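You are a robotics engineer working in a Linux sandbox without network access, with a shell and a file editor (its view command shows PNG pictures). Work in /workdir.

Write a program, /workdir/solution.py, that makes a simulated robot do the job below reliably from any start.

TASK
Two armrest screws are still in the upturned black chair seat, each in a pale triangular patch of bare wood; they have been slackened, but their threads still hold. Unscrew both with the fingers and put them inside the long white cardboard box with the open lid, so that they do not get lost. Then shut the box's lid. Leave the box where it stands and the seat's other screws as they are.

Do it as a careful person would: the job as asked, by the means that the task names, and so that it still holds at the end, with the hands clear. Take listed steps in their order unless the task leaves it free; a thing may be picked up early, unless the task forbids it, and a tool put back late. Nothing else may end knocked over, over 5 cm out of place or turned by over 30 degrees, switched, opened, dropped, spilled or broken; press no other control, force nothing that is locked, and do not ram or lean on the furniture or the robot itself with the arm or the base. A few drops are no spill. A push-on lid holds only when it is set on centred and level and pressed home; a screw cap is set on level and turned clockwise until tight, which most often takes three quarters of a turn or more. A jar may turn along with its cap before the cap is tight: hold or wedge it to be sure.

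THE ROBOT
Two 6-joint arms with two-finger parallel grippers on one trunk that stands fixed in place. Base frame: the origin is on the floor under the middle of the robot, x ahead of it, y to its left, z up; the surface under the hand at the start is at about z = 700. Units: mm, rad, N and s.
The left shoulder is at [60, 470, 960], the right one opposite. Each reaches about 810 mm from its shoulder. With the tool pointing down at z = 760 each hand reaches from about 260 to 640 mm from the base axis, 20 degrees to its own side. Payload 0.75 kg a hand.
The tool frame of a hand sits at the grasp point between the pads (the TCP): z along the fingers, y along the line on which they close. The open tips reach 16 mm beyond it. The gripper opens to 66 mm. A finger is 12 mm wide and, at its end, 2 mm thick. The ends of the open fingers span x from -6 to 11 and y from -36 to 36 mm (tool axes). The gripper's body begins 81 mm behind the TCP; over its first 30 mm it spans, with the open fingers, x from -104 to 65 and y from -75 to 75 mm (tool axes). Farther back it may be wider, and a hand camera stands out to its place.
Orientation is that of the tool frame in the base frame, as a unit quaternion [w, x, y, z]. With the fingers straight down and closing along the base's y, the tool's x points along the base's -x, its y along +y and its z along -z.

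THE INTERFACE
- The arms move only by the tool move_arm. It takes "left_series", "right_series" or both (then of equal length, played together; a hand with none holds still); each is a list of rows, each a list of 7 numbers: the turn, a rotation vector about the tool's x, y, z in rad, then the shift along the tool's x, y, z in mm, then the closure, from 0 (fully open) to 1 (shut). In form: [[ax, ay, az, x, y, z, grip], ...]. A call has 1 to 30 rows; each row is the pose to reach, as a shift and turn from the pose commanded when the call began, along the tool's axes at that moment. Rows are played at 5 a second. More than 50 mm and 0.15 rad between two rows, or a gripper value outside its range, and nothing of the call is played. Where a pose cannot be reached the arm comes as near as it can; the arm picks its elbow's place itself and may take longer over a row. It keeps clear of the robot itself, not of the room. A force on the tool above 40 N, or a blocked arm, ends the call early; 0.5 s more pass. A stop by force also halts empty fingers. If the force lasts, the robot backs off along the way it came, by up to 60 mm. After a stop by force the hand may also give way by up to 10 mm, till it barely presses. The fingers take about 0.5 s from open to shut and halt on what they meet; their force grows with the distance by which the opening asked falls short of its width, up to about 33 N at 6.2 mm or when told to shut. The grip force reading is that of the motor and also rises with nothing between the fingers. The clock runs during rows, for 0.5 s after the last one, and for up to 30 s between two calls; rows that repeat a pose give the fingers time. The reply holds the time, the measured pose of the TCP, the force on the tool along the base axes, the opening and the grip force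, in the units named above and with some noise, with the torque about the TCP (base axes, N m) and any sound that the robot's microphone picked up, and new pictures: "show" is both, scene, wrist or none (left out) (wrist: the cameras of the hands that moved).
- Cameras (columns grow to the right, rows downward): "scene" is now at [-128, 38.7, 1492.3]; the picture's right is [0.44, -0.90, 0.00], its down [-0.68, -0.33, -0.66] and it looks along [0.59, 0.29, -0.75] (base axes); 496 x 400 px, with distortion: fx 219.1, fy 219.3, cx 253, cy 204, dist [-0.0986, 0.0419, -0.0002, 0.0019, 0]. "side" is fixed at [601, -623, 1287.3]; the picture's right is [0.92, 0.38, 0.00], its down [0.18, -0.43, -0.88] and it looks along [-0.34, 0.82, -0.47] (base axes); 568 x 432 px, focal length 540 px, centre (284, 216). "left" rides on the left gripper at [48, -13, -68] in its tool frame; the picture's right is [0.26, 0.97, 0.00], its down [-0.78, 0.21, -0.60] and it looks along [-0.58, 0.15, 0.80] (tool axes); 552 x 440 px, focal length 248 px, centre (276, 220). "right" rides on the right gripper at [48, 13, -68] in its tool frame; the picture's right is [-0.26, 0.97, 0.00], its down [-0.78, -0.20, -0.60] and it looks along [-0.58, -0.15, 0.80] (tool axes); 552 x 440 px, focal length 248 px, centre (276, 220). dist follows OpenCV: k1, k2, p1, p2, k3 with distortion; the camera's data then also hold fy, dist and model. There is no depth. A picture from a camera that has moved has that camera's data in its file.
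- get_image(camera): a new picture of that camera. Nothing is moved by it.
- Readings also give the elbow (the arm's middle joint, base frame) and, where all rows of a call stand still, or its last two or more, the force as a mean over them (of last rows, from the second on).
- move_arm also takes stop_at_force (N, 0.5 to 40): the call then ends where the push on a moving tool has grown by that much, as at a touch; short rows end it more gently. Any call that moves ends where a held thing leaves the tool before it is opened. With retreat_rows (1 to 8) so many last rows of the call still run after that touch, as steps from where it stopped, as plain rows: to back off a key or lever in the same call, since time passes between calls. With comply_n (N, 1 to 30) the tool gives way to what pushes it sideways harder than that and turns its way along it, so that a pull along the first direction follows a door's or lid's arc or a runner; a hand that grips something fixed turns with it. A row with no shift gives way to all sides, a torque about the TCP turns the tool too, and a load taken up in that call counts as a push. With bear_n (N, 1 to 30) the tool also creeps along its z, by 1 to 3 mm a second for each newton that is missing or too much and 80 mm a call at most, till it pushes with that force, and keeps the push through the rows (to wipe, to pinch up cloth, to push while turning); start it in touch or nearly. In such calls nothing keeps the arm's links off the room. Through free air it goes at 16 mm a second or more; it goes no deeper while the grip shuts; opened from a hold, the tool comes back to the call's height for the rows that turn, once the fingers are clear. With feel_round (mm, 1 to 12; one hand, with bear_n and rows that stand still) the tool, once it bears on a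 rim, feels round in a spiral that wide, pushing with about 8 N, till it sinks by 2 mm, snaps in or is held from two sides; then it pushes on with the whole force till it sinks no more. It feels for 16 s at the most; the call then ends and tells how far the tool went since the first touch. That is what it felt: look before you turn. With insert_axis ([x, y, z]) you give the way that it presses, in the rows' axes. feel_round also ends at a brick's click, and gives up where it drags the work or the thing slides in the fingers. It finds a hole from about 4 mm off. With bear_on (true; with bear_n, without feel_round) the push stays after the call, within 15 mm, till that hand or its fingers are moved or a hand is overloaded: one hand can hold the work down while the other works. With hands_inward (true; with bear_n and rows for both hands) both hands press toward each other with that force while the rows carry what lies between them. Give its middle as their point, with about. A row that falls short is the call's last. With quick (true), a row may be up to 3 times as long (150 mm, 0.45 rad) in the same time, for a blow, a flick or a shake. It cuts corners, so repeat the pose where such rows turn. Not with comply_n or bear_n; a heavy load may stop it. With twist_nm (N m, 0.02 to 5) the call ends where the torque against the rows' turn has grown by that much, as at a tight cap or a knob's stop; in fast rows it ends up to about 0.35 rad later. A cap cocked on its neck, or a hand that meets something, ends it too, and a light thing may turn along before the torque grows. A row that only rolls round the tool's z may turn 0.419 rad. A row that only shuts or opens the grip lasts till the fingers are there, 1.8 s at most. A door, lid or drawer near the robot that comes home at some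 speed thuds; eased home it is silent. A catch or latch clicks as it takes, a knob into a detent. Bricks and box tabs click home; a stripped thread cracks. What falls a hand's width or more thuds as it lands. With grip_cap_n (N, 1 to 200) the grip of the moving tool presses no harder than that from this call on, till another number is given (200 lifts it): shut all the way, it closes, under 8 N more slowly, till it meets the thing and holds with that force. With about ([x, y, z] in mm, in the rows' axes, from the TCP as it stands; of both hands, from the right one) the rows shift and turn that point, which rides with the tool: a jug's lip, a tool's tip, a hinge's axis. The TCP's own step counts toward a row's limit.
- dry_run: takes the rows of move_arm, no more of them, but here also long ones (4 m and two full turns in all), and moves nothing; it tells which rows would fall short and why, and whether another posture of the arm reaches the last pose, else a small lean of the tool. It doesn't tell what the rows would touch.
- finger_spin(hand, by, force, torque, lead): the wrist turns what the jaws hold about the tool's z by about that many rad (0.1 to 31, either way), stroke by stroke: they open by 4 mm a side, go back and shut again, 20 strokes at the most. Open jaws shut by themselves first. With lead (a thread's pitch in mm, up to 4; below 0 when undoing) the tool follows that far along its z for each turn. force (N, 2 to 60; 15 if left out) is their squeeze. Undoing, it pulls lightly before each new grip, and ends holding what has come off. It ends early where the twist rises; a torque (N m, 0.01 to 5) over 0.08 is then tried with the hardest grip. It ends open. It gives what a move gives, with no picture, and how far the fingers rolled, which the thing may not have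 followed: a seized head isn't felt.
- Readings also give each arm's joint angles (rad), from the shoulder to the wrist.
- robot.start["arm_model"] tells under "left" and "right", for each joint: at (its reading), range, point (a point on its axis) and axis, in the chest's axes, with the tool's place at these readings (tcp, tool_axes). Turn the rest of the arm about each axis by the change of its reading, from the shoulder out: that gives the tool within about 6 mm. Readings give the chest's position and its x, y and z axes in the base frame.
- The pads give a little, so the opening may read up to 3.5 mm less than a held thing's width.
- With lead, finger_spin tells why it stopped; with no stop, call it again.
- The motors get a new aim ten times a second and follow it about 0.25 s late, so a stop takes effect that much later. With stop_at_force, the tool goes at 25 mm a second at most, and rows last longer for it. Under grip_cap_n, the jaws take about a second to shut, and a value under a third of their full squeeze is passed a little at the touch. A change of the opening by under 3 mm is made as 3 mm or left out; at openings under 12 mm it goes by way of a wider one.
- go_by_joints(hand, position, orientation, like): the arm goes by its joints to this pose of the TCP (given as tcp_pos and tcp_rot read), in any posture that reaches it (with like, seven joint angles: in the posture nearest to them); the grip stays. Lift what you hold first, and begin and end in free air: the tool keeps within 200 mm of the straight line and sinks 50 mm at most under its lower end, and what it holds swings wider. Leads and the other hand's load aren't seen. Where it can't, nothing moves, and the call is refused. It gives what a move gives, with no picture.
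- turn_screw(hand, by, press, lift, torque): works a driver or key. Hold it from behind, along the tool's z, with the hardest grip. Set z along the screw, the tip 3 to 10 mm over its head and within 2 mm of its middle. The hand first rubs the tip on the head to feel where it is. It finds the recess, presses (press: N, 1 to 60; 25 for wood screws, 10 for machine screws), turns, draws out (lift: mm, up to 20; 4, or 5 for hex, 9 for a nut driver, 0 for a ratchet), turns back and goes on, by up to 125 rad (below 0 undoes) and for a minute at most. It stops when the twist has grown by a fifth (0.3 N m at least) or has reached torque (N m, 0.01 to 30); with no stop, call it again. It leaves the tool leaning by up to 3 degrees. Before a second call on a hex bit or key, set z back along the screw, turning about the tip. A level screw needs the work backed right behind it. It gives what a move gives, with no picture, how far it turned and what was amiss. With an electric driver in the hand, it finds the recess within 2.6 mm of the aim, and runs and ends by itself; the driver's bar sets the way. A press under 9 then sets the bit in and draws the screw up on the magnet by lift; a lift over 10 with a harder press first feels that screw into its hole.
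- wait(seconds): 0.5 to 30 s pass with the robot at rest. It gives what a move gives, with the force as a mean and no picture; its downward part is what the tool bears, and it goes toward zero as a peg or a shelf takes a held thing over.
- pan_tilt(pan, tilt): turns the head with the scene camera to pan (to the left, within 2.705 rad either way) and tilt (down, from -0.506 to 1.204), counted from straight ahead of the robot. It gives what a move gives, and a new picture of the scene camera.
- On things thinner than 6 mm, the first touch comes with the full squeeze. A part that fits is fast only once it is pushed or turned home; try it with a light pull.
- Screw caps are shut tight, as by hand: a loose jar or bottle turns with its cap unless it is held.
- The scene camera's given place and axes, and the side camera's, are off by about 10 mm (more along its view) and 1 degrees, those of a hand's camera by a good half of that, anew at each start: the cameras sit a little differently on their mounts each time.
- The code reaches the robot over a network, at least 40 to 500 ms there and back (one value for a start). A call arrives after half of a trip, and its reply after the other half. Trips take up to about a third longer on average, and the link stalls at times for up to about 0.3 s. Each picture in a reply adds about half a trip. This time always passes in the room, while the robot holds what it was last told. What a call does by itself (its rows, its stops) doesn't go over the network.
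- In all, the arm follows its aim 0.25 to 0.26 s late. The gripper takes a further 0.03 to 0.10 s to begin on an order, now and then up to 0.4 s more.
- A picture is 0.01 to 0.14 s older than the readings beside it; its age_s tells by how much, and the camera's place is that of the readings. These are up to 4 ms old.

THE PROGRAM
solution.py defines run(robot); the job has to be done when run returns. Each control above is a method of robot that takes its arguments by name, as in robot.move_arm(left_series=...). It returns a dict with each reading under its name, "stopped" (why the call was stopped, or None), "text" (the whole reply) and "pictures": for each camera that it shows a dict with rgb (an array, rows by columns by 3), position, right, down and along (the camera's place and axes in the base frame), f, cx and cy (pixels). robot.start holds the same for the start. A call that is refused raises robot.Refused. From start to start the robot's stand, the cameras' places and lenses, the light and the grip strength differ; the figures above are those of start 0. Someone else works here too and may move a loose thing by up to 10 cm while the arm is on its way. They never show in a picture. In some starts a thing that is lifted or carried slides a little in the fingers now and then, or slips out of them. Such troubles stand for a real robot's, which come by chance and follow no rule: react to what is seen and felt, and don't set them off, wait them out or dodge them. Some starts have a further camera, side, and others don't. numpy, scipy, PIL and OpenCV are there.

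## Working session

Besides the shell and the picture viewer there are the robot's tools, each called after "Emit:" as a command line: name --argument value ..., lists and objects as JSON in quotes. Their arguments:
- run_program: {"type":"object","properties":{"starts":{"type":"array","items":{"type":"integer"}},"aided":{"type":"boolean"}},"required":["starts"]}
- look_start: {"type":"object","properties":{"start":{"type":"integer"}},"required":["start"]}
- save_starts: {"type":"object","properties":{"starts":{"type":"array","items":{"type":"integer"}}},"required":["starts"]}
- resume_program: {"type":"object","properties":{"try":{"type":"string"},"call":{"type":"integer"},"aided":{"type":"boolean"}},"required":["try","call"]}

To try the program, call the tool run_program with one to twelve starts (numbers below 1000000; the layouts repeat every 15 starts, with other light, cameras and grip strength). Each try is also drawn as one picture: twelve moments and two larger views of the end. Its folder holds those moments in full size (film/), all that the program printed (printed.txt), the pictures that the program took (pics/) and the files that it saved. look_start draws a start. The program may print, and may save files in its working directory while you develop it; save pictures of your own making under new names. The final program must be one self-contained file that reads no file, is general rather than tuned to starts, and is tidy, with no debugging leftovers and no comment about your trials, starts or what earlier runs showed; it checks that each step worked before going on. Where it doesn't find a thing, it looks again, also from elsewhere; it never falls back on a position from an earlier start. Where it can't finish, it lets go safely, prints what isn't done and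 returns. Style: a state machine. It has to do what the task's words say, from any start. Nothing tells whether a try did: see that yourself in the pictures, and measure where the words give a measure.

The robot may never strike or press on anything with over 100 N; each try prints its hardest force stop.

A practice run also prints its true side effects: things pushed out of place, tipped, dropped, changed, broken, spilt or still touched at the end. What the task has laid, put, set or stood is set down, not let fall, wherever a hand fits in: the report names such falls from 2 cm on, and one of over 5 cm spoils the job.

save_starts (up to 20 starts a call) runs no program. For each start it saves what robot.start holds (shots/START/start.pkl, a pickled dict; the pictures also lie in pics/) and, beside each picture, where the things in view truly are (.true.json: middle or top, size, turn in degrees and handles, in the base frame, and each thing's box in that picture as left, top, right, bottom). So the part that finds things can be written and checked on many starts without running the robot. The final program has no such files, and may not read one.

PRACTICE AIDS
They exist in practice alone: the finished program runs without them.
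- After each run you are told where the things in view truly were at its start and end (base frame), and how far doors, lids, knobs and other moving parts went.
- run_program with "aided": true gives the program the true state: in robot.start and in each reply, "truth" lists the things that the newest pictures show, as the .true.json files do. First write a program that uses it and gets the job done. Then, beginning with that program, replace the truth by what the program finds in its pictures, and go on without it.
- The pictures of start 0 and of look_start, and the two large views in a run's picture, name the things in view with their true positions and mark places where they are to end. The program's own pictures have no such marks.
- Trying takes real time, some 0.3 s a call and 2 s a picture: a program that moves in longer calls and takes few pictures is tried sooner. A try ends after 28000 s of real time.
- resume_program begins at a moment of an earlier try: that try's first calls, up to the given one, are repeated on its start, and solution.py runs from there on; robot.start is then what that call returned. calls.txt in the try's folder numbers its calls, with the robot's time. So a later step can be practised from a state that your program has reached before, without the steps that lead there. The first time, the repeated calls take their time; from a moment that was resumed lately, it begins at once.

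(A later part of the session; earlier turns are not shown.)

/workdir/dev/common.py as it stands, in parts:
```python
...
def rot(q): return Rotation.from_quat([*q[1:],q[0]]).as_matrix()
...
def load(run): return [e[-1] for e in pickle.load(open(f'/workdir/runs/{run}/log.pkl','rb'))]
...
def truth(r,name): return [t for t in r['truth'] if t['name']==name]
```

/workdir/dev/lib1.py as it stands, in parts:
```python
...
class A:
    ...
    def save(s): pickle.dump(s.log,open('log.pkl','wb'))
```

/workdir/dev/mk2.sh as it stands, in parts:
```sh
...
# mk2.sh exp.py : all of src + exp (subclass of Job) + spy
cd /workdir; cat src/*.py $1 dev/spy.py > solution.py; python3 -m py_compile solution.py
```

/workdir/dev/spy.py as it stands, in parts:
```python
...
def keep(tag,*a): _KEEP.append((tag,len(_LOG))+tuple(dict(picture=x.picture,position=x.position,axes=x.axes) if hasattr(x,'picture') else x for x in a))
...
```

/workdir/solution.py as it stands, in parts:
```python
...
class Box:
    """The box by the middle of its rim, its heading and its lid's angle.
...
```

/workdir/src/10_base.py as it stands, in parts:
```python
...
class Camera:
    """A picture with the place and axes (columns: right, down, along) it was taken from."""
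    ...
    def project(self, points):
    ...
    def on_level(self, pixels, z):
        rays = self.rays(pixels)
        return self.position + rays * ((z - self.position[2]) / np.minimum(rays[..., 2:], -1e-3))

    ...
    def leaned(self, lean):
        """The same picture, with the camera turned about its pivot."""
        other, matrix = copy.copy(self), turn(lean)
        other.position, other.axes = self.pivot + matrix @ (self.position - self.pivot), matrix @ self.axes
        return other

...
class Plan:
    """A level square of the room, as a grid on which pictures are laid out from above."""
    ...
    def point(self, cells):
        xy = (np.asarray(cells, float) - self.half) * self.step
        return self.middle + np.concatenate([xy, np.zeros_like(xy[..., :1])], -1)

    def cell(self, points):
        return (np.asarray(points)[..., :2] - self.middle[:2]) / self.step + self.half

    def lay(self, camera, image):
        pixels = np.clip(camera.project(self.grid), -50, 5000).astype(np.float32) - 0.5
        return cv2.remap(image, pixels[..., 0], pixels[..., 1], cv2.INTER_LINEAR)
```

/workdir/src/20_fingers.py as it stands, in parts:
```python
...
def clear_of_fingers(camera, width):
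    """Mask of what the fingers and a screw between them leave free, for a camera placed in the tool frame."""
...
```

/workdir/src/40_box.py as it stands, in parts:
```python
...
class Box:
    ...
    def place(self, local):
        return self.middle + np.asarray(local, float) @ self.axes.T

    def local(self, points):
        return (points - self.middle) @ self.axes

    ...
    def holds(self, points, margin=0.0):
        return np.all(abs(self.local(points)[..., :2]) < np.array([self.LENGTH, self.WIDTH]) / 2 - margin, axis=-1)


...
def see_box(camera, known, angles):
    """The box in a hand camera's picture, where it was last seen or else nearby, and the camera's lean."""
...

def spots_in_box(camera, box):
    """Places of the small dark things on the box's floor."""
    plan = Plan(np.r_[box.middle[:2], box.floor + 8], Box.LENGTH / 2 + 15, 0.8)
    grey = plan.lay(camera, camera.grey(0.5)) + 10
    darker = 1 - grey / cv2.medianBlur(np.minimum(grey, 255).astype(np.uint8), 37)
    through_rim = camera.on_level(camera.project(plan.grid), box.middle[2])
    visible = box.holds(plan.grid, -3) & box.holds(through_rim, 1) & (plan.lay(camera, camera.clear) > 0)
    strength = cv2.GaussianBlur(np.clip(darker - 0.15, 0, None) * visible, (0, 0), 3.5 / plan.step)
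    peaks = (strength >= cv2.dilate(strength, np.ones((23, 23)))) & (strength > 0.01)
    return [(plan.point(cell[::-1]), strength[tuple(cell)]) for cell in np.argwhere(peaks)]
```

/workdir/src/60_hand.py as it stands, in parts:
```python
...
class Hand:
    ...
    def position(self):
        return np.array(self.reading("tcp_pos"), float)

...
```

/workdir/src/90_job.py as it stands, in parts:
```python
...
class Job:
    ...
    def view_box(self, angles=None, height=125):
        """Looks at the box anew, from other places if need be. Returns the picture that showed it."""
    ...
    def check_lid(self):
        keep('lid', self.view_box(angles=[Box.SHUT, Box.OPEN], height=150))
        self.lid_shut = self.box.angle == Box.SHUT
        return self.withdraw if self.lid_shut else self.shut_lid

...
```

```bash
cd /workdir && python3 - <<'E'
p='src/90_job.py'
s=open(p).read()
s=s.replace("""        keep('lid', self.view_box(angles=[Box.SHUT, Box.OPEN], height=150))
""","""        self.view_box(angles=[Box.SHUT, Box.OPEN], height=150)
""")
open(p,'w').write(s)
E
cat > dev/final.sh <<'E'
#!/bin/bash
# final.sh : solution.py from src alone, debug lines stripped
cd /workdir
cat src/*.py | grep -vE '^\s*(say|keep)\(' | python3 -c "
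import sys,re
s=sys.stdin.read()
s=re.sub(r'\n{4,}','\n\n\n',s)
open('solution.py','w').write(s)"
python3 -m py_compile solution.py && (python3 -m pyflakes solution.py 2>/dev/null; grep -nE 'say\(|keep\(' solution.py; wc -l solution.py)
E
chmod +x dev/final.sh; dev/final.sh; cat dev/spy.py; cat dev/sum.py; cat dev/e13.py
```

```text
996 solution.py
import pickle as _pk, sys as _sys, traceback as _tb
np.set_printoptions(precision=1,suppress=True,linewidth=200)
_OUT=open('out.txt','w'); _LOG=[]; _KEEP=[]
def say(*a): print(*a,file=_OUT,flush=True)
def keep(tag,*a): _KEEP.append((tag,len(_LOG))+tuple(dict(picture=x.picture,position=x.position,axes=x.axes) if hasattr(x,'picture') else x for x in a))
_LAST={}
def _tr(r):
    out=[]
    T=r.get('truth') or []
    for name in ('armrest screw','long white box','long white box lid','chair seat'):
        v=[(*[int(c) for c in t['centre']],t.get('tilt',t.get('now'))) for t in T if t['name']==name]
        if v and v!=_LAST.get(name): out.append(f"{name.split()[-1]}{v}"); _LAST[name]=v
    return ' '.join(out)
class Spy:
    def __init__(s,robot): s._r=robot; s.start=robot.start; s.Refused=robot.Refused; _LOG.append(('start',{},robot.start))
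    def __getattr__(s,n):
        f=getattr(s._r,n)
        def g(**kw):
            r=f(**kw); _LOG.append((n,kw,r))
            fr=_sys._getframe(1); names=[]
            while fr and len(names)<6:
                if fr.f_code.co_name not in('send','play','run','_run','<module>','_run_code','_run_module_as_main'): names.append(fr.f_code.co_name)
                if fr.f_code.co_name=='_run': break
                fr=fr.f_back
            h='right' if 'right_series' in kw else 'left'
            extra=[l for l in r['text'].split('\n') if not l.startswith(('left','right','chest','head','time_s'))] if isinstance(r,dict) else r
            if isinstance(r,dict) and h+'_tcp_pos' in r:
                say(f"  #{len(_LOG)-1} {r['time_s']:.0f}s {'<'.join(names[:3])} {h[0]} {r[h+'_tcp_pos']} F{np.round(r[h+'_force']).astype(int)} w{r[h+'_grip_width']} f{r[h+'_finger_force']:.0f} q{r[h+'_joint angles'][-1]:.2f}",extra or '',_tr(r))
            else: say(f"  #{len(_LOG)-1} {n}",str(extra)[:300])
            return r
        return g
_run=run
def run(robot):
    for side in ('left','right'):
        if side not in robot.start['pictures']: robot.start['pictures'].update(robot.get_image(camera=side)['pictures'])
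    try: _run(Spy(robot))
    except Exception:
        say(_tb.format_exc()); raise
    finally:
        _pk.dump(_LOG,open('log.pkl','wb')); _pk.dump(_KEEP,open('keep.pkl','wb'))
# sum.py runprefix : one line per start + troubles
import sys,glob,re
for d in sorted(glob.glob(f'/workdir/runs/{sys.argv[1]}_*'),key=lambda d:int(d.split('start')[-1])):
    L=open(d+'/out.txt').read().split('\n'); st=[l[6:] for l in L if l.startswith('STATE')]
    ab=dict(make_room='',survey='S',calibrate='C',find_patch='f',measure_screw='m',grip_screw='g',turn_screw='t',try_screw='y',carry='c',set_down='D',shut_lid='L',check_lid='k',withdraw='W',recover='!R',give_up='!G',find_again='a')
    print(d.split('/')[-1],''.join(ab.get(s,'['+s+']') for s in st),'grips',[l.split()[1] for l in L if l.startswith('gripped')])
    for i,l in enumerate(L):
        if l.startswith(('TROUBLE','Traceback')): print('    ',re.sub(r"\['stopped.*?'\]",'',L[i-1])[:170],'|',l[8:70])

class Drop(Job):
    def survey(self):
        self.rng=np.random.default_rng(int(self.robot.start['pictures']['left']['rgb'][::50,::50].sum()))
        self.ref=self.robot.get_image(camera='scene'); self.gone=[]
        return super().survey()
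    def screws(self,r): return [np.array(t['centre']) for t in r['truth'] if t['name']=='armrest screw']
    def carry(self):
        hand=self.hand; hole=self.head.copy()
        p=np.r_[hole[0]+self.rng.uniform(-45,15), self.rng.uniform(self.box.middle[1]+150,hole[1]), self.safe_height()]
        self.travel(p,DOWN); hand.open_to(40); self.carrying=False; self.robot.wait(seconds=2)
        r=self.robot.get_image(camera='left')
        self.travel(self.home,DOWN); hand.open_to(66); r2=self.robot.get_image(camera='scene'); keep('scene',Camera(self.ref['pictures']['scene']),Camera(r2['pictures']['scene']),r2['truth'])
        T=[t for t in r2['truth']+r['truth'] if t['name']=='armrest screw' and (t['tilt']>5 or t['centre'][2]<740) and all(np.linalg.norm(np.array(t['centre'])-g)>5 for g in self.gone)]
        say('DROP',p,T[:1])
        if T:
            c=np.array(T[0]['centre']); self.gone.append(c); hand.open_to(40)
            if not self.box.holds(c):
                self.travel(c+[0,0,150],DOWN); keep('far',hand.look(),T[0])
                if c[1]>self.box.middle[1]+230:
                    hand.go(c+[0,0,70],DOWN); hand.settle(3,1); keep('mid',hand.look(),T[0]); hand.roll(1.5); keep('mid',hand.look(),T[0])
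                    hand.go(c+[0,0,36]); hand.settle(3,1); keep('near',hand.look(),T[0])
        self.placed.append(p); self.ref=r2
        return self.find_patch if len(self.placed)<2 else self.withdraw
def run(robot): Drop(robot).run()
```

Emit:
run_program --starts '[20,21,22]' --aided false

```text
start 20: the program ran to its end; ended at 240 s after 142 calls; force stops 0; side effects: none; picture: runs/023_start20/film.png
truly, at the start (base frame, mm): chair seat middle [512.0, 296.0, 728.0], turned -90.0 degrees; long white box lid middle [400.0, 79.0, 814.0], turned to 150.0 degrees (shut 0.0, open 150.0); long white box middle [400.0, -30.0, 742.0], turned 0.0 degrees; corner screw middle [350.0, 126.0, 750.0], turned -90.0 degrees; armrest screw middle [337.0, 245.0, 762.0], turned -90.0 degrees; armrest screw middle [337.0, 360.0, 762.0], turned -90.0 degrees; plate screw middle [443.0, 210.0, 750.0], turned -90.0 degrees; plate screw middle [443.0, 415.0, 750.0], turned -90.0 degrees; plate screw middle [585.0, 210.0, 750.0], turned -90.0 degrees
truly, at the end (base frame, mm): chair seat middle [512.0, 296.0, 728.0], turned -90.0 degrees; long white box lid middle [399.0, -31.0, 785.0], turned to -0.0 degrees (shut 0.0, open 150.0); plate screw middle [442.0, 210.0, 750.0], turned -90.0 degrees; corner screw middle [349.0, 126.0, 750.0], turned -90.0 degrees; plate screw middle [443.0, 415.0, 750.0], turned -90.0 degrees; plate screw middle [584.0, 210.0, 750.0], turned -90.0 degrees
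truly, parts that move: long white box lid turns from 0 (shut) to 150 (open) degrees: 150 at the start, -0 to 150 on the way, -0 at the end; tilt lock lever slides from 0 (shut) to 20 (open) mm: 0 at the start, 0 to 0 on the way, 0 at the end

start 21: the program ran to its end; ended at 247 s after 144 calls; force stops 0; side effects: none; picture: runs/023_start21/film.png
truly, at the start (base frame, mm): chair seat middle [462.0, 246.0, 728.0], turned -90.0 degrees; long white box lid middle [350.0, 29.0, 814.0], turned to 150.0 degrees (shut 0.0, open 150.0); long white box middle [350.0, -80.0, 742.0], turned 0.0 degrees; armrest screw middle [287.0, 195.0, 762.0], turned -90.0 degrees; plate screw middle [393.0, 160.0, 750.0], turned -90.0 degrees; corner screw middle [300.0, 76.0, 750.0], turned -90.0 degrees; armrest screw middle [287.0, 310.0, 762.0], turned -90.0 degrees; plate screw middle [393.0, 365.0, 750.0], turned -90.0 degrees; plate screw middle [535.0, 160.0, 750.0], turned -90.0 degrees; plate screw middle [535.0, 365.0, 750.0], turned -90.0 degrees
truly, at the end (base frame, mm): chair seat middle [462.0, 246.0, 728.0], turned -90.0 degrees; long white box lid middle [350.0, -84.0, 785.0], turned to -0.0 degrees (shut 0.0, open 150.0); plate screw middle [392.0, 160.0, 750.0], turned -90.0 degrees; corner screw middle [299.0, 76.0, 750.0], turned -90.0 degrees; plate screw middle [534.0, 160.0, 750.0], turned -90.0 degrees; plate screw middle [393.0, 365.0, 750.0], turned -90.0 degrees; plate screw middle [535.0, 365.0, 750.0], turned -90.0 degrees; long white box middle [350.0, -82.0, 742.0], turned 0.0 degrees; armrest screw middle [262.0, -73.0, 714.0], turned -71.0 degrees; armrest screw middle [275.0, -101.0, 714.0], turned -67.0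 degrees
truly, parts that move: long white box lid turns from 0 (shut) to 150 (open) degrees: 150 at the start, -0 to 150 on the way, -0 at the end; tilt lock lever slides from 0 (shut) to 20 (open) mm: 0 at the start, 0 to 0 on the way, 0 at the end

start 22: the program ran to its end; ended at 244 s after 130 calls; force stops 0; side effects: none; picture: runs/023_start22/film.png
truly, at the start (base frame, mm): chair seat middle [512.0, 346.0, 728.0], turned -90.0 degrees; long white box lid middle [400.0, 129.0, 814.0], turned to 150.0 degrees (shut 0.0, open 150.0); plate screw middle [443.0, 260.0, 750.0], turned -90.0 degrees; armrest screw middle [337.0, 295.0, 762.0], turned -90.0 degrees; armrest screw middle [337.0, 410.0, 762.0], turned -90.0 degrees; plate screw middle [443.0, 465.0, 750.0], turned -90.0 degrees; plate screw middle [585.0, 260.0, 750.0], turned -90.0 degrees; plate screw middle [585.0, 465.0, 750.0], turned -90.0 degrees; long white box middle [400.0, 20.0, 742.0], turned 0.0 degrees
truly, at the end (base frame, mm): chair seat middle [512.0, 346.0, 728.0], turned -90.0 degrees; long white box lid middle [400.0, 17.0, 785.0], turned to -0.0 degrees (shut 0.0, open 150.0); plate screw middle [442.0, 260.0, 750.0], turned -90.0 degrees; plate screw middle [442.0, 465.0, 750.0], turned -90.0 degrees; plate screw middle [584.0, 260.0, 750.0], turned -90.0 degrees; corner screw middle [349.0, 176.0, 750.0], turned -90.0 degrees; plate screw middle [584.0, 465.0, 750.0], turned -90.0 degrees; long white box middle [400.0, 19.0, 742.0], turned 0.0 degrees; armrest screw middle [381.0, 20.0, 714.0], turned 111.0 degrees
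truly, parts that move: long white box lid turns from 0 (shut) to 150 (open) degrees: 150 at the start, -0 to 150 on the way, -0 at the end; tilt lock lever slides from 0 (shut) to 20 (open) mm: 0 at the start, 0 to 0 on the way, 0 at the end
```

View /workdir/runs/023_start20/film.png

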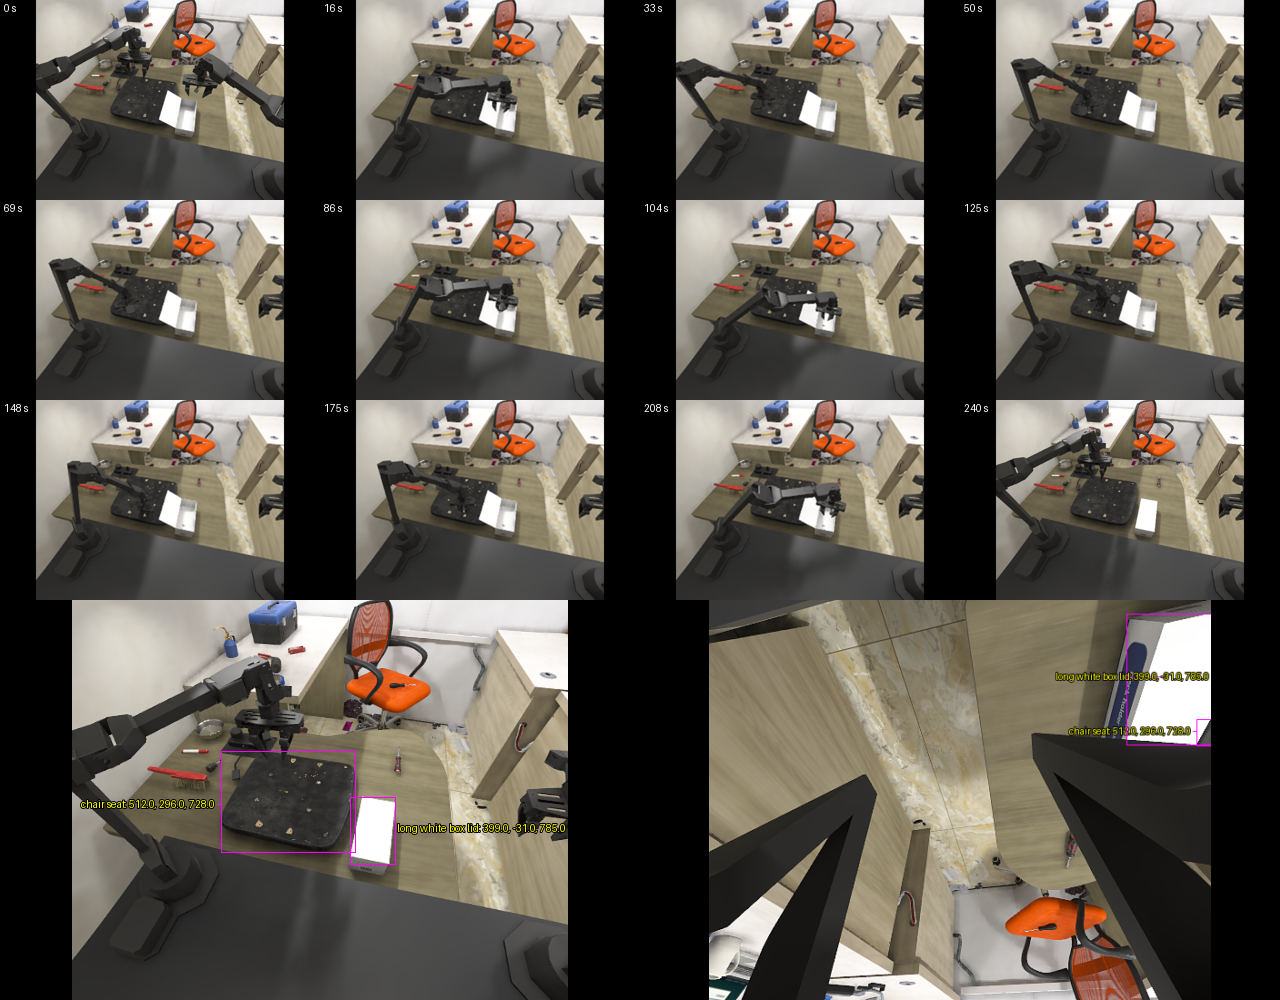

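```bash
cd /workdir && cp solution.py dev/solution_v1.py && for s in 20 21 22; do echo == $s; cat runs/023_start$s/printed.txt; ls runs/023_start$s; done
```

```text
== 20
calls.txt
film
film.png
pics
printed.txt
solution.py
== 21
calls.txt
film
film.png
pics
printed.txt
solution.py
== 22
calls.txt
film
film.png
pics
printed.txt
solution.py
```

```bash
cd /workdir && cat dev/common.py && cat > dev/t10.py <<'E'
import sys; sys.path.insert(0,'/workdir/dev')
from common import *
import pickle,glob
from PIL import Image, ImageDraw
tiles=[]
for d in sorted(glob.glob('/workdir/runs/022_*')):
    K=pickle.load(open(d+'/keep.pkl','rb'))
    for k in K:
        if k[0] in('far','mid','near'):
            c=Camera(**k[2]); T=k[3]
            px=c.project(np.array(T['centre'],float))
            print(d[-8:],k[0],T['centre'],T['tilt'],px.round(),c.position.round())
            im=Image.fromarray(c.rgb); r=70
            t=im.crop((int(px[0]-r),int(px[1]-r),int(px[0]+r),int(px[1]+r))).resize((210,210),Image.LANCZOS)
            ImageDraw.Draw(t).text((2,2),f"{d[-2:]} {k[0]} t{T['tilt']}",fill=(255,255,0)); tiles.append(t)
cols=6; W=Image.new('RGB',(210*cols,210*((len(tiles)+cols-1)//cols)))
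for i,t in enumerate(tiles): W.paste(t,(210*(i%cols),210*(i//cols)))
W.save('/tmp/m.png')
E
python3 dev/t10.py
```

```text
import glob,pickle,sys
src=''.join(open(f).read() for f in sorted(glob.glob('/workdir/src/*.py')))
exec(compile(src,'src','exec'))
np.set_printoptions(precision=2,suppress=True,linewidth=200)
def rot(q): return Rotation.from_quat([*q[1:],q[0]]).as_matrix()
def nominal(r):
    c=Camera(r['pictures']['left']); R=rot(r['left_tcp_rot']); return R.T@(c.position-r['left_tcp_pos']),R.T@c.axes
SHIFT=lambda L:np.array([t['centre'] for t in L[0][1]['truth'] if t['name']=='long white box'][0])-[350,-80,742]
def load(run): return [e[-1] for e in pickle.load(open(f'/workdir/runs/{run}/log.pkl','rb'))]
def handcam(r,mount):
    p=r['pictures']['left']; R=rot(r['left_tcp_rot']); t=np.array(r['left_tcp_pos'])
    c=Camera(p,t+R@mount[0],R@mount[1]); c.pivot=t; c.clear=clear_of_fingers(Camera(p,*mount),r['left_grip_width']); return c
def truth(r,name): return [t for t in r['truth'] if t['name']==name]
2_start0 far [189.0, 233.0, 705.0] 76 [291.  86.] [157. 216. 919.]
_start11 far [325.0, 192.0, 761.0] 76 [277. 104.] [280. 180. 986.]
_start13 far [308.0, 143.0, 761.0] 76 [282. 105.] [265. 128. 982.]
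_start18 far [270.0, 186.0, 761.0] 76 [273. 105.] [222. 178. 982.]
_start18 mid [270.0, 186.0, 761.0] 76 [267. 149.] [220. 178. 896.]
_start18 mid [270.0, 186.0, 761.0] 76 [265. 150.] [259. 236. 897.]
_start18 near [270.0, 186.0, 761.0] 76 [263. 179.] [258. 237. 862.]
_start18 far [271.0, 181.0, 761.0] 79 [273. 110.] [220. 172. 980.]
_start18 mid [271.0, 181.0, 761.0] 79 [268. 148.] [221. 173. 895.]
_start18 mid [271.0, 181.0, 761.0] 79 [267. 152.] [258. 232. 895.]
_start18 near [271.0, 181.0, 761.0] 79 [265. 179.] [259. 231. 861.]
```

View /tmp/m.png

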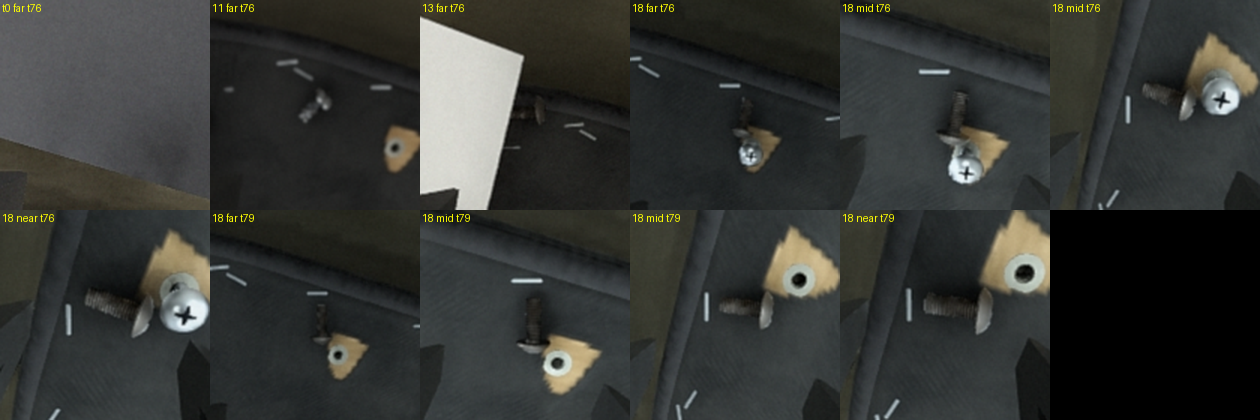

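```bash
cd /workdir && ls runs | awk -F_ '{print $1}' | uniq -c | tail -8 && cat > dev/t11.py <<'E'
# collect box pictures with fitted box + truth -> /tmp/boxpics.pkl
import sys; sys.path.insert(0,'/workdir/dev')
from common import *
out=[]
for d in sorted(glob.glob('/workdir/runs/02[012]_*')):
    K=pickle.load(open(d+'/keep.pkl','rb')); L=pickle.load(open(d+'/log.pkl','rb'))
    mount=None
    for k in K:
        if k[0]!='box': continue
        r=L[k[1]-1][2]
        c=Camera(**k[2]); R=rot(r['left_tcp_rot']); t=np.array(r['left_tcp_pos'])
        if mount is None:
            mount=(R.T@(c.position-t),R.T@c.axes)
        c.pivot=t; c.clear=clear_of_fingers(Camera(c.picture,*mount),r['left_grip_width'])
        tb=truth(r,'long white box'); tl=truth(r,'long white box lid')
        if not tb or not tl or tl[0].get('now',150)<100: continue
        ctr=np.array(tb[0]['centre'],float)
        seen=see_box(c,Box([ctr[0],ctr[1],784,0,Box.OPEN]),[Box.OPEN])
        if not seen: print(d,'nofit'); continue
        c=c.leaned(seen[1]); b=seen[0]
        S=[np.array(s['centre'])-ctr for s in truth(r,'armrest screw') if s['centre'][2]<740]
        out.append((d[-11:],k[1],dict(picture=c.picture,position=c.position,axes=c.axes),c.clear,b.values,S,r['left_grip_width']))
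pickle.dump(out,open('/tmp/boxpics.pkl','wb')); print(len(out),Counter(len(o[5]) for o in out))
E
time python3 dev/t11.py; grep -h "^gripped" runs/021_*/out.txt | awk '{print $2}' | xargs; grep -h -B2 -A3 "thud" runs/020_start5/out.txt | head -12 | cut -c1-250
```

```text
      1 016
      1 017
      1 018
      3 019
      8 020
     10 021
      6 022
      3 023
85 Counter({0: 40, 1: 30, 2: 15})
12.6 11.9 12.4 11.6 12.6 11.7 12.6 10.8 12.5 11.9 11.5 11.2 12.5 12.5 12.6 11.0 11.4 11.2 12.6 12.2
spot [(np.float64(-40.89182904900027), array([-60.,   0., -51.]), (np.float64(15.834306845077212), 3.141592653589793))]
  #54 95s roll<wind_for<set_down l [322.8, 8.0, 909.5] F[0 0 3] w10.7 f32 q-2.10  screw[(324, 17, 896, 4), (336, 245, 762, 0)]
  #55 97s move<set_down l [340.9, -37.3, 861.5] F[  7 -12   3] w0.0 f6 q-2.09 ['heard: thud', 'stopped in row 5 (left hand): the held thing left the tool; the commanded pose is now the measured one'] screw[(311, -46, 709, 76), (336, 245, 762, 0)]
TROUBLE stopped in row 5 (left hand): the held thing left the tool; the commanded pose is now the measured one
STATE recover
  #56 98s move<recover l [340.9, -37.2, 861.4] F[  6 -11   1] w0.0 f6 q-2.09  
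real	0m9.658s
user	0m7.991s
sys	0m0.855s
```

```bash
cd /workdir && python3 - <<'E'
p='src/40_box.py'
s=open(p).read()
i=s.index('def spots_in_box')
s=s[:i]+'''def spots_in_box(camera, box):
    """Places of the small dark things on the box's floor. The dark lines of its creases do not count."""
    plan = Plan(np.r_[box.middle[:2], box.floor + 8], Box.LENGTH / 2 + 15, 0.8)
    grey = plan.lay(camera, camera.grey(0.5)) + 10
    backgrounds = []
    for angle in box.heading + np.arange(12) * np.pi / 12:
        end = np.round(21 * np.array([np.cos(angle), np.sin(angle)])).astype(int)
        line = cv2.line(np.zeros((43, 43), np.uint8), 21 - end, 21 + end, 1)
        backgrounds.append(cv2.morphologyEx(grey, cv2.MORPH_CLOSE, line))
    darker = 1 - grey / np.min(backgrounds, axis=0)
    through_rim = camera.on_level(camera.project(plan.grid), box.middle[2])
    visible = box.holds(plan.grid, -3) & box.holds(through_rim, 1) & (plan.lay(camera, camera.clear) > 0)
    strength = cv2.GaussianBlur(np.clip(darker - 0.1, 0, 0.4) * visible, (0, 0), 4 / plan.step)
    peaks = (strength >= cv2.dilate(strength, np.ones((27, 27)))) & (strength > 0.01)
    return [(plan.point(cell[::-1]), strength[tuple(cell)]) for cell in np.argwhere(peaks)]
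'''
open(p,'w').write(s)
E
cat > dev/t12.py <<'E'
import sys; sys.path.insert(0,'/workdir/dev')
from common import *
from PIL import Image, ImageDraw
D=pickle.load(open('/tmp/boxpics.pkl','rb')); tp=[];fp=[];tiles=[]
for name,idx,cam,clear,bv,S,w in D:
    c=Camera(**cam); c.clear=clear; b=Box(bv)
    sp=[(b.local(p),s) for p,s in spots_in_box(c,b)]
    used=set(); bad=False
    for s in S:
        m=[(v,i) for i,(p,v) in enumerate(sp) if np.linalg.norm((p-s)[:2])<12]
        if m: tp.append(max(m)[0]); used.add(max(m)[1]); bad|=max(m)[0]<0.12
        else: tp.append(0); bad=True; print('MISS',name,idx,s)
    for i,(p,v) in enumerate(sp):
        if i not in used:
            fp.append(v)
            if v>0.04: print('FP',name,idx,p,v,S); bad=True
    if bad:
        im=Image.fromarray(c.rgb); dr=ImageDraw.Draw(im)
        for p,v in sp:
            x,y=c.project(b.place(p)); dr.text((x+10,y),f'{v:.2f}',fill=(255,0,0))
        dr.text((130,2),f'{name} {idx}',fill=(255,255,0)); tiles.append(im.crop((120,0,430,260)))
print(np.sort(tp)); print(np.sort(fp)[-15:])
if tiles:
    cols=4; W=Image.new('RGB',(310*cols,260*((len(tiles)+cols-1)//cols)))
    for i,t in enumerate(tiles): W.paste(t,(310*(i%cols),260*(i//cols)))
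    W.save('/tmp/m.png')
E
time python3 dev/t12.py
```

```text
FP /020_start0 9 [116.67  49.12 -72.  ] 0.041801695 []
MISS /020_start0 131 [-77. -24. -28.]
FP /020_start0 131 [113.62  48.76 -72.  ] 0.09246012 [array([-77., -24., -28.]), array([-84.,  -7., -33.])]
FP 020_start10 10 [115.53 -52.48 -72.  ] 0.048038367 []
FP /020_start3 9 [116.23  49.06 -72.  ] 0.09699676 []
FP /020_start3 9 [-112.56   51.72  -72.  ] 0.074859716 []
FP /020_start4 9 [115.55  48.29 -72.  ] 0.040273815 []
FP /020_start4 52 [-118.24   52.18  -72.  ] 0.041031513 []
FP /020_start4 63 [113.91  47.59 -72.  ] 0.050564524 [array([-50.,  -3., -28.])]
FP /020_start4 63 [-118.15   52.37  -72.  ] 0.040967204 [array([-50.,  -3., -28.])]
FP /020_start4 121 [115.57  49.81 -72.  ] 0.0751269 [array([-50.,  -3., -28.]), array([-19.,  -8., -28.])]
FP /020_start4 121 [-118.05   51.78  -72.  ] 0.042719394 [array([-50.,  -3., -28.]), array([-19.,  -8., -28.])]
FP /020_start5 9 [115.82  49.23 -72.  ] 0.09965785 []
FP /020_start5 9 [-116.44   51.62  -72.  ] 0.058976695 []
FP /020_start5 54 [-118.17   51.25  -72.  ] 0.0652865 []
FP /020_start6 9 [116.17  48.88 -72.  ] 0.07902575 []
FP /020_start6 9 [-117.05   51.99  -72.  ] 0.045420878 []
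FP /020_start6 50 [116.22  49.46 -72.  ] 0.09636218 []
FP /020_start6 50 [-118.52   51.34  -72.  ] 0.043521672 []
FP /020_start6 117 [115.34  48.92 -72.  ] 0.07938666 [array([-87.,   1., -28.])]
FP /020_start6 117 [-118.69   51.83  -72.  ] 0.040173974 [array([-87.,   1., -28.])]
MISS /020_start6 135 [-74. -15. -33.]
FP /020_start6 135 [115.35  49.6  -72.  ] 0.09109626 [array([-87.,   1., -28.]), array([-74., -15., -33.])]
FP /020_start7 9 [114.37  46.46 -72.  ] 0.084866 []
FP /020_start7 61 [115.47  50.29 -72.  ] 0.047638506 [array([-54.,  14., -33.])]
FP /020_start7 113 [113.77  48.87 -72.  ] 0.07385694 [array([-51.,  16., -33.]), array([-18.,  19., -33.])]
FP /020_start8 9 [112.86  49.71 -72.  ] 0.05839283 []
FP /020_start8 65 [115.27  49.73 -72.  ] 0.07785979 [array([-57.,  -1., -28.])]
FP /020_start8 123 [114.45  49.76 -72.  ] 0.046492923 [array([-87.,  -2., -28.]), array([-57.,  -1., -28.])]
FP 021_start10 9 [-118.4    51.09  -72.  ] 0.046882126 []
FP 021_start10 9 [114.43  48.3  -72.  ] 0.06372637 []
FP 021_start10 49 [-114.34   51.82  -72.  ] 0.0535497 []
FP 021_start10 63 [-115.86   51.32  -72.  ] 0.057105433 [array([-50.,   2., -28.])]
FP 021_start10 63 [114.54  47.19 -72.  ] 0.07087562 [array([-50.,   2., -28.])]
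FP 021_start10 109 [-114.36   51.78  -72.  ] 0.057092782 [array([-50.,   2., -28.])]
FP 021_start10 124 [-113.45   52.    -72.  ] 0.05116191 [array([-75.,  -2., -28.]), array([-50.,   2., -28.])]
FP 021_start10 124 [116.12  47.16 -72.  ] 0.05033847 [array([-75.,  -2., -28.]), array([-50.,   2., -28.])]
FP 021_start11 9 [114.79  48.49 -72.  ] 0.07383118 []
FP 021_start12 65 [117.15  49.87 -72.  ] 0.0846207 [array([-51.,   1., -28.])]
FP 021_start13 9 [115.44  45.81 -72.  ] 0.05673681 []
FP 021_start13 66 [113.76  49.23 -72.  ] 0.10305375 [array([-58.,  -1., -28.])]
FP 021_start13 122 [114.57  50.01 -72.  ] 0.042777345 [array([-89.,   4., -28.]), array([-58.,  -1., -28.])]
FP 021_start14 144 [116.49  49.97 -72.  ] 0.05276381 [array([-70.,  -1., -28.]), array([-43., -13., -28.])]
FP 021_start15 9 [116.56  48.58 -72.  ] 0.117473096 []
FP 021_start15 69 [115.75  49.4  -72.  ] 0.05860429 [array([-76.,  -2., -28.])]
FP 021_start16 9 [115.66  48.16 -72.  ] 0.059985913 []
FP 021_start16 47 [113.84  50.74 -72.  ] 0.045639157 []
FP 021_start16 62 [114.07  48.06 -72.  ] 0.041099694 [array([-52.,  -1., -28.])]
FP 021_start16 115 [113.98  48.99 -72.  ] 0.05312371 [array([-52.,  -1., -28.]), array([-25.,  -3., -28.])]
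FP 021_start17 9 [115.59  50.08 -72.  ] 0.06594049 []
FP 021_start17 118 [115.68  49.13 -72.  ] 0.04835578 [array([-80.,   1., -28.]), array([-52.,   1., -28.])]
FP /021_start3 9 [115.37  50.02 -72.  ] 0.056634653 []
FP /021_start3 9 [-112.63   51.57  -72.  ] 0.06814784 []
FP /021_start3 47 [-114.12   51.83  -72.  ] 0.06401268 []
FP /021_start3 65 [116.38  49.51 -72.  ] 0.09278123 [array([-74.,  -1., -28.])]
FP /021_start3 65 [-113.2    52.07  -72.  ] 0.060049746 [array([-74.,  -1., -28.])]
FP /021_start3 107 [-113.37   51.7   -72.  ] 0.064119816 [array([-74.,  -1., -28.])]
FP /021_start3 123 [-112.42   51.23  -72.  ] 0.062325925 [array([-74.,  -1., -28.]), array([-51.,   5., -28.])]
FP /021_start3 123 [115.58  50.35 -72.  ] 0.0670694 [array([-74.,  -1., -28.]), array([-51.,   5., -28.])]
FP /021_start7 9 [116.18  48.59 -72.  ] 0.10041555 []
FP /021_start7 114 [115.51  50.2  -72.  ] 0.05843547 [array([-46.,   2., -28.]), array([-21.,   2., -28.])]
FP /022_start0 10 [116.71  49.01 -72.  ] 0.0777197 []
FP 022_start11 10 [115.62  47.54 -72.  ] 0.08630049 []
FP 022_start13 10 [114.64  47.41 -72.  ] 0.050579898 []
FP 022_start18 10 [113.77  47.59 -72.  ] 0.095640555 []
FP 022_start18 10 [-116.61   51.63  -72.  ] 0.07728356 []
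FP 022_start19 10 [113.03  49.33 -72.  ] 0.13542184 []
FP /022_start7 10 [116.16  47.72 -72.  ] 0.10490678 []
[0.   0.   0.09 0.09 0.1  0.11 0.11 0.11 0.12 0.13 0.13 0.15 0.17 0.18 0.19 0.23 0.25 0.25 0.25 0.25 0.26 0.26 0.26 0.27 0.27 0.27 0.27 0.28 0.28 0.29 0.29 0.29 0.29 0.29 0.29 0.29 0.29 0.29 0.29
 0.29 0.29 0.29 0.29 0.29 0.29 0.29 0.29 0.29 0.3  0.3  0.3  0.3  0.3  0.3  0.3  0.3  0.3  0.3  0.3  0.3 ]
[0.08 0.08 0.09 0.09 0.09 0.09 0.1  0.1  0.1  0.1  0.1  0.1  0.1  0.12 0.14]
real	0m8.659s
user	0m8.107s
sys	0m0.600s
```

```bash
cd /workdir && cat > dev/t13.py <<'E'
import sys; sys.path.insert(0,'/workdir/dev')
from common import *
from PIL import Image, ImageDraw
D=pickle.load(open('/tmp/boxpics.pkl','rb')); tiles=[]
want=[('020_start0',131),('020_start6',135),('021_start13',66),('022_start19',10),('020_start5',54),('021_start3',123),('021_start10',124),('021_start3',107)]
for name,idx,cam,clear,bv,S,w in D:
    if not any(name.endswith(a) and idx==b for a,b in want): continue
    c=Camera(**cam); c.clear=clear; b=Box(bv)
    im=Image.fromarray(c.rgb); dr=ImageDraw.Draw(im)
    for p,v in spots_in_box(c,b):
        x,y=c.project(p); dr.text((x+10,y),f'{v:.2f}',fill=(255,0,0))
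    dr.text((200,2),f'{name} {idx}',fill=(255,255,0)); tiles.append(im.crop((190,0,400,280)).resize((315,420),Image.LANCZOS))
cols=4; W=Image.new('RGB',(315*cols,420*((len(tiles)+cols-1)//cols)))
for i,t in enumerate(tiles): W.paste(t,(315*(i%cols),420*(i//cols)))
W.save('/tmp/m.png')
E
python3 dev/t13.py
```

```text
(no output)
```

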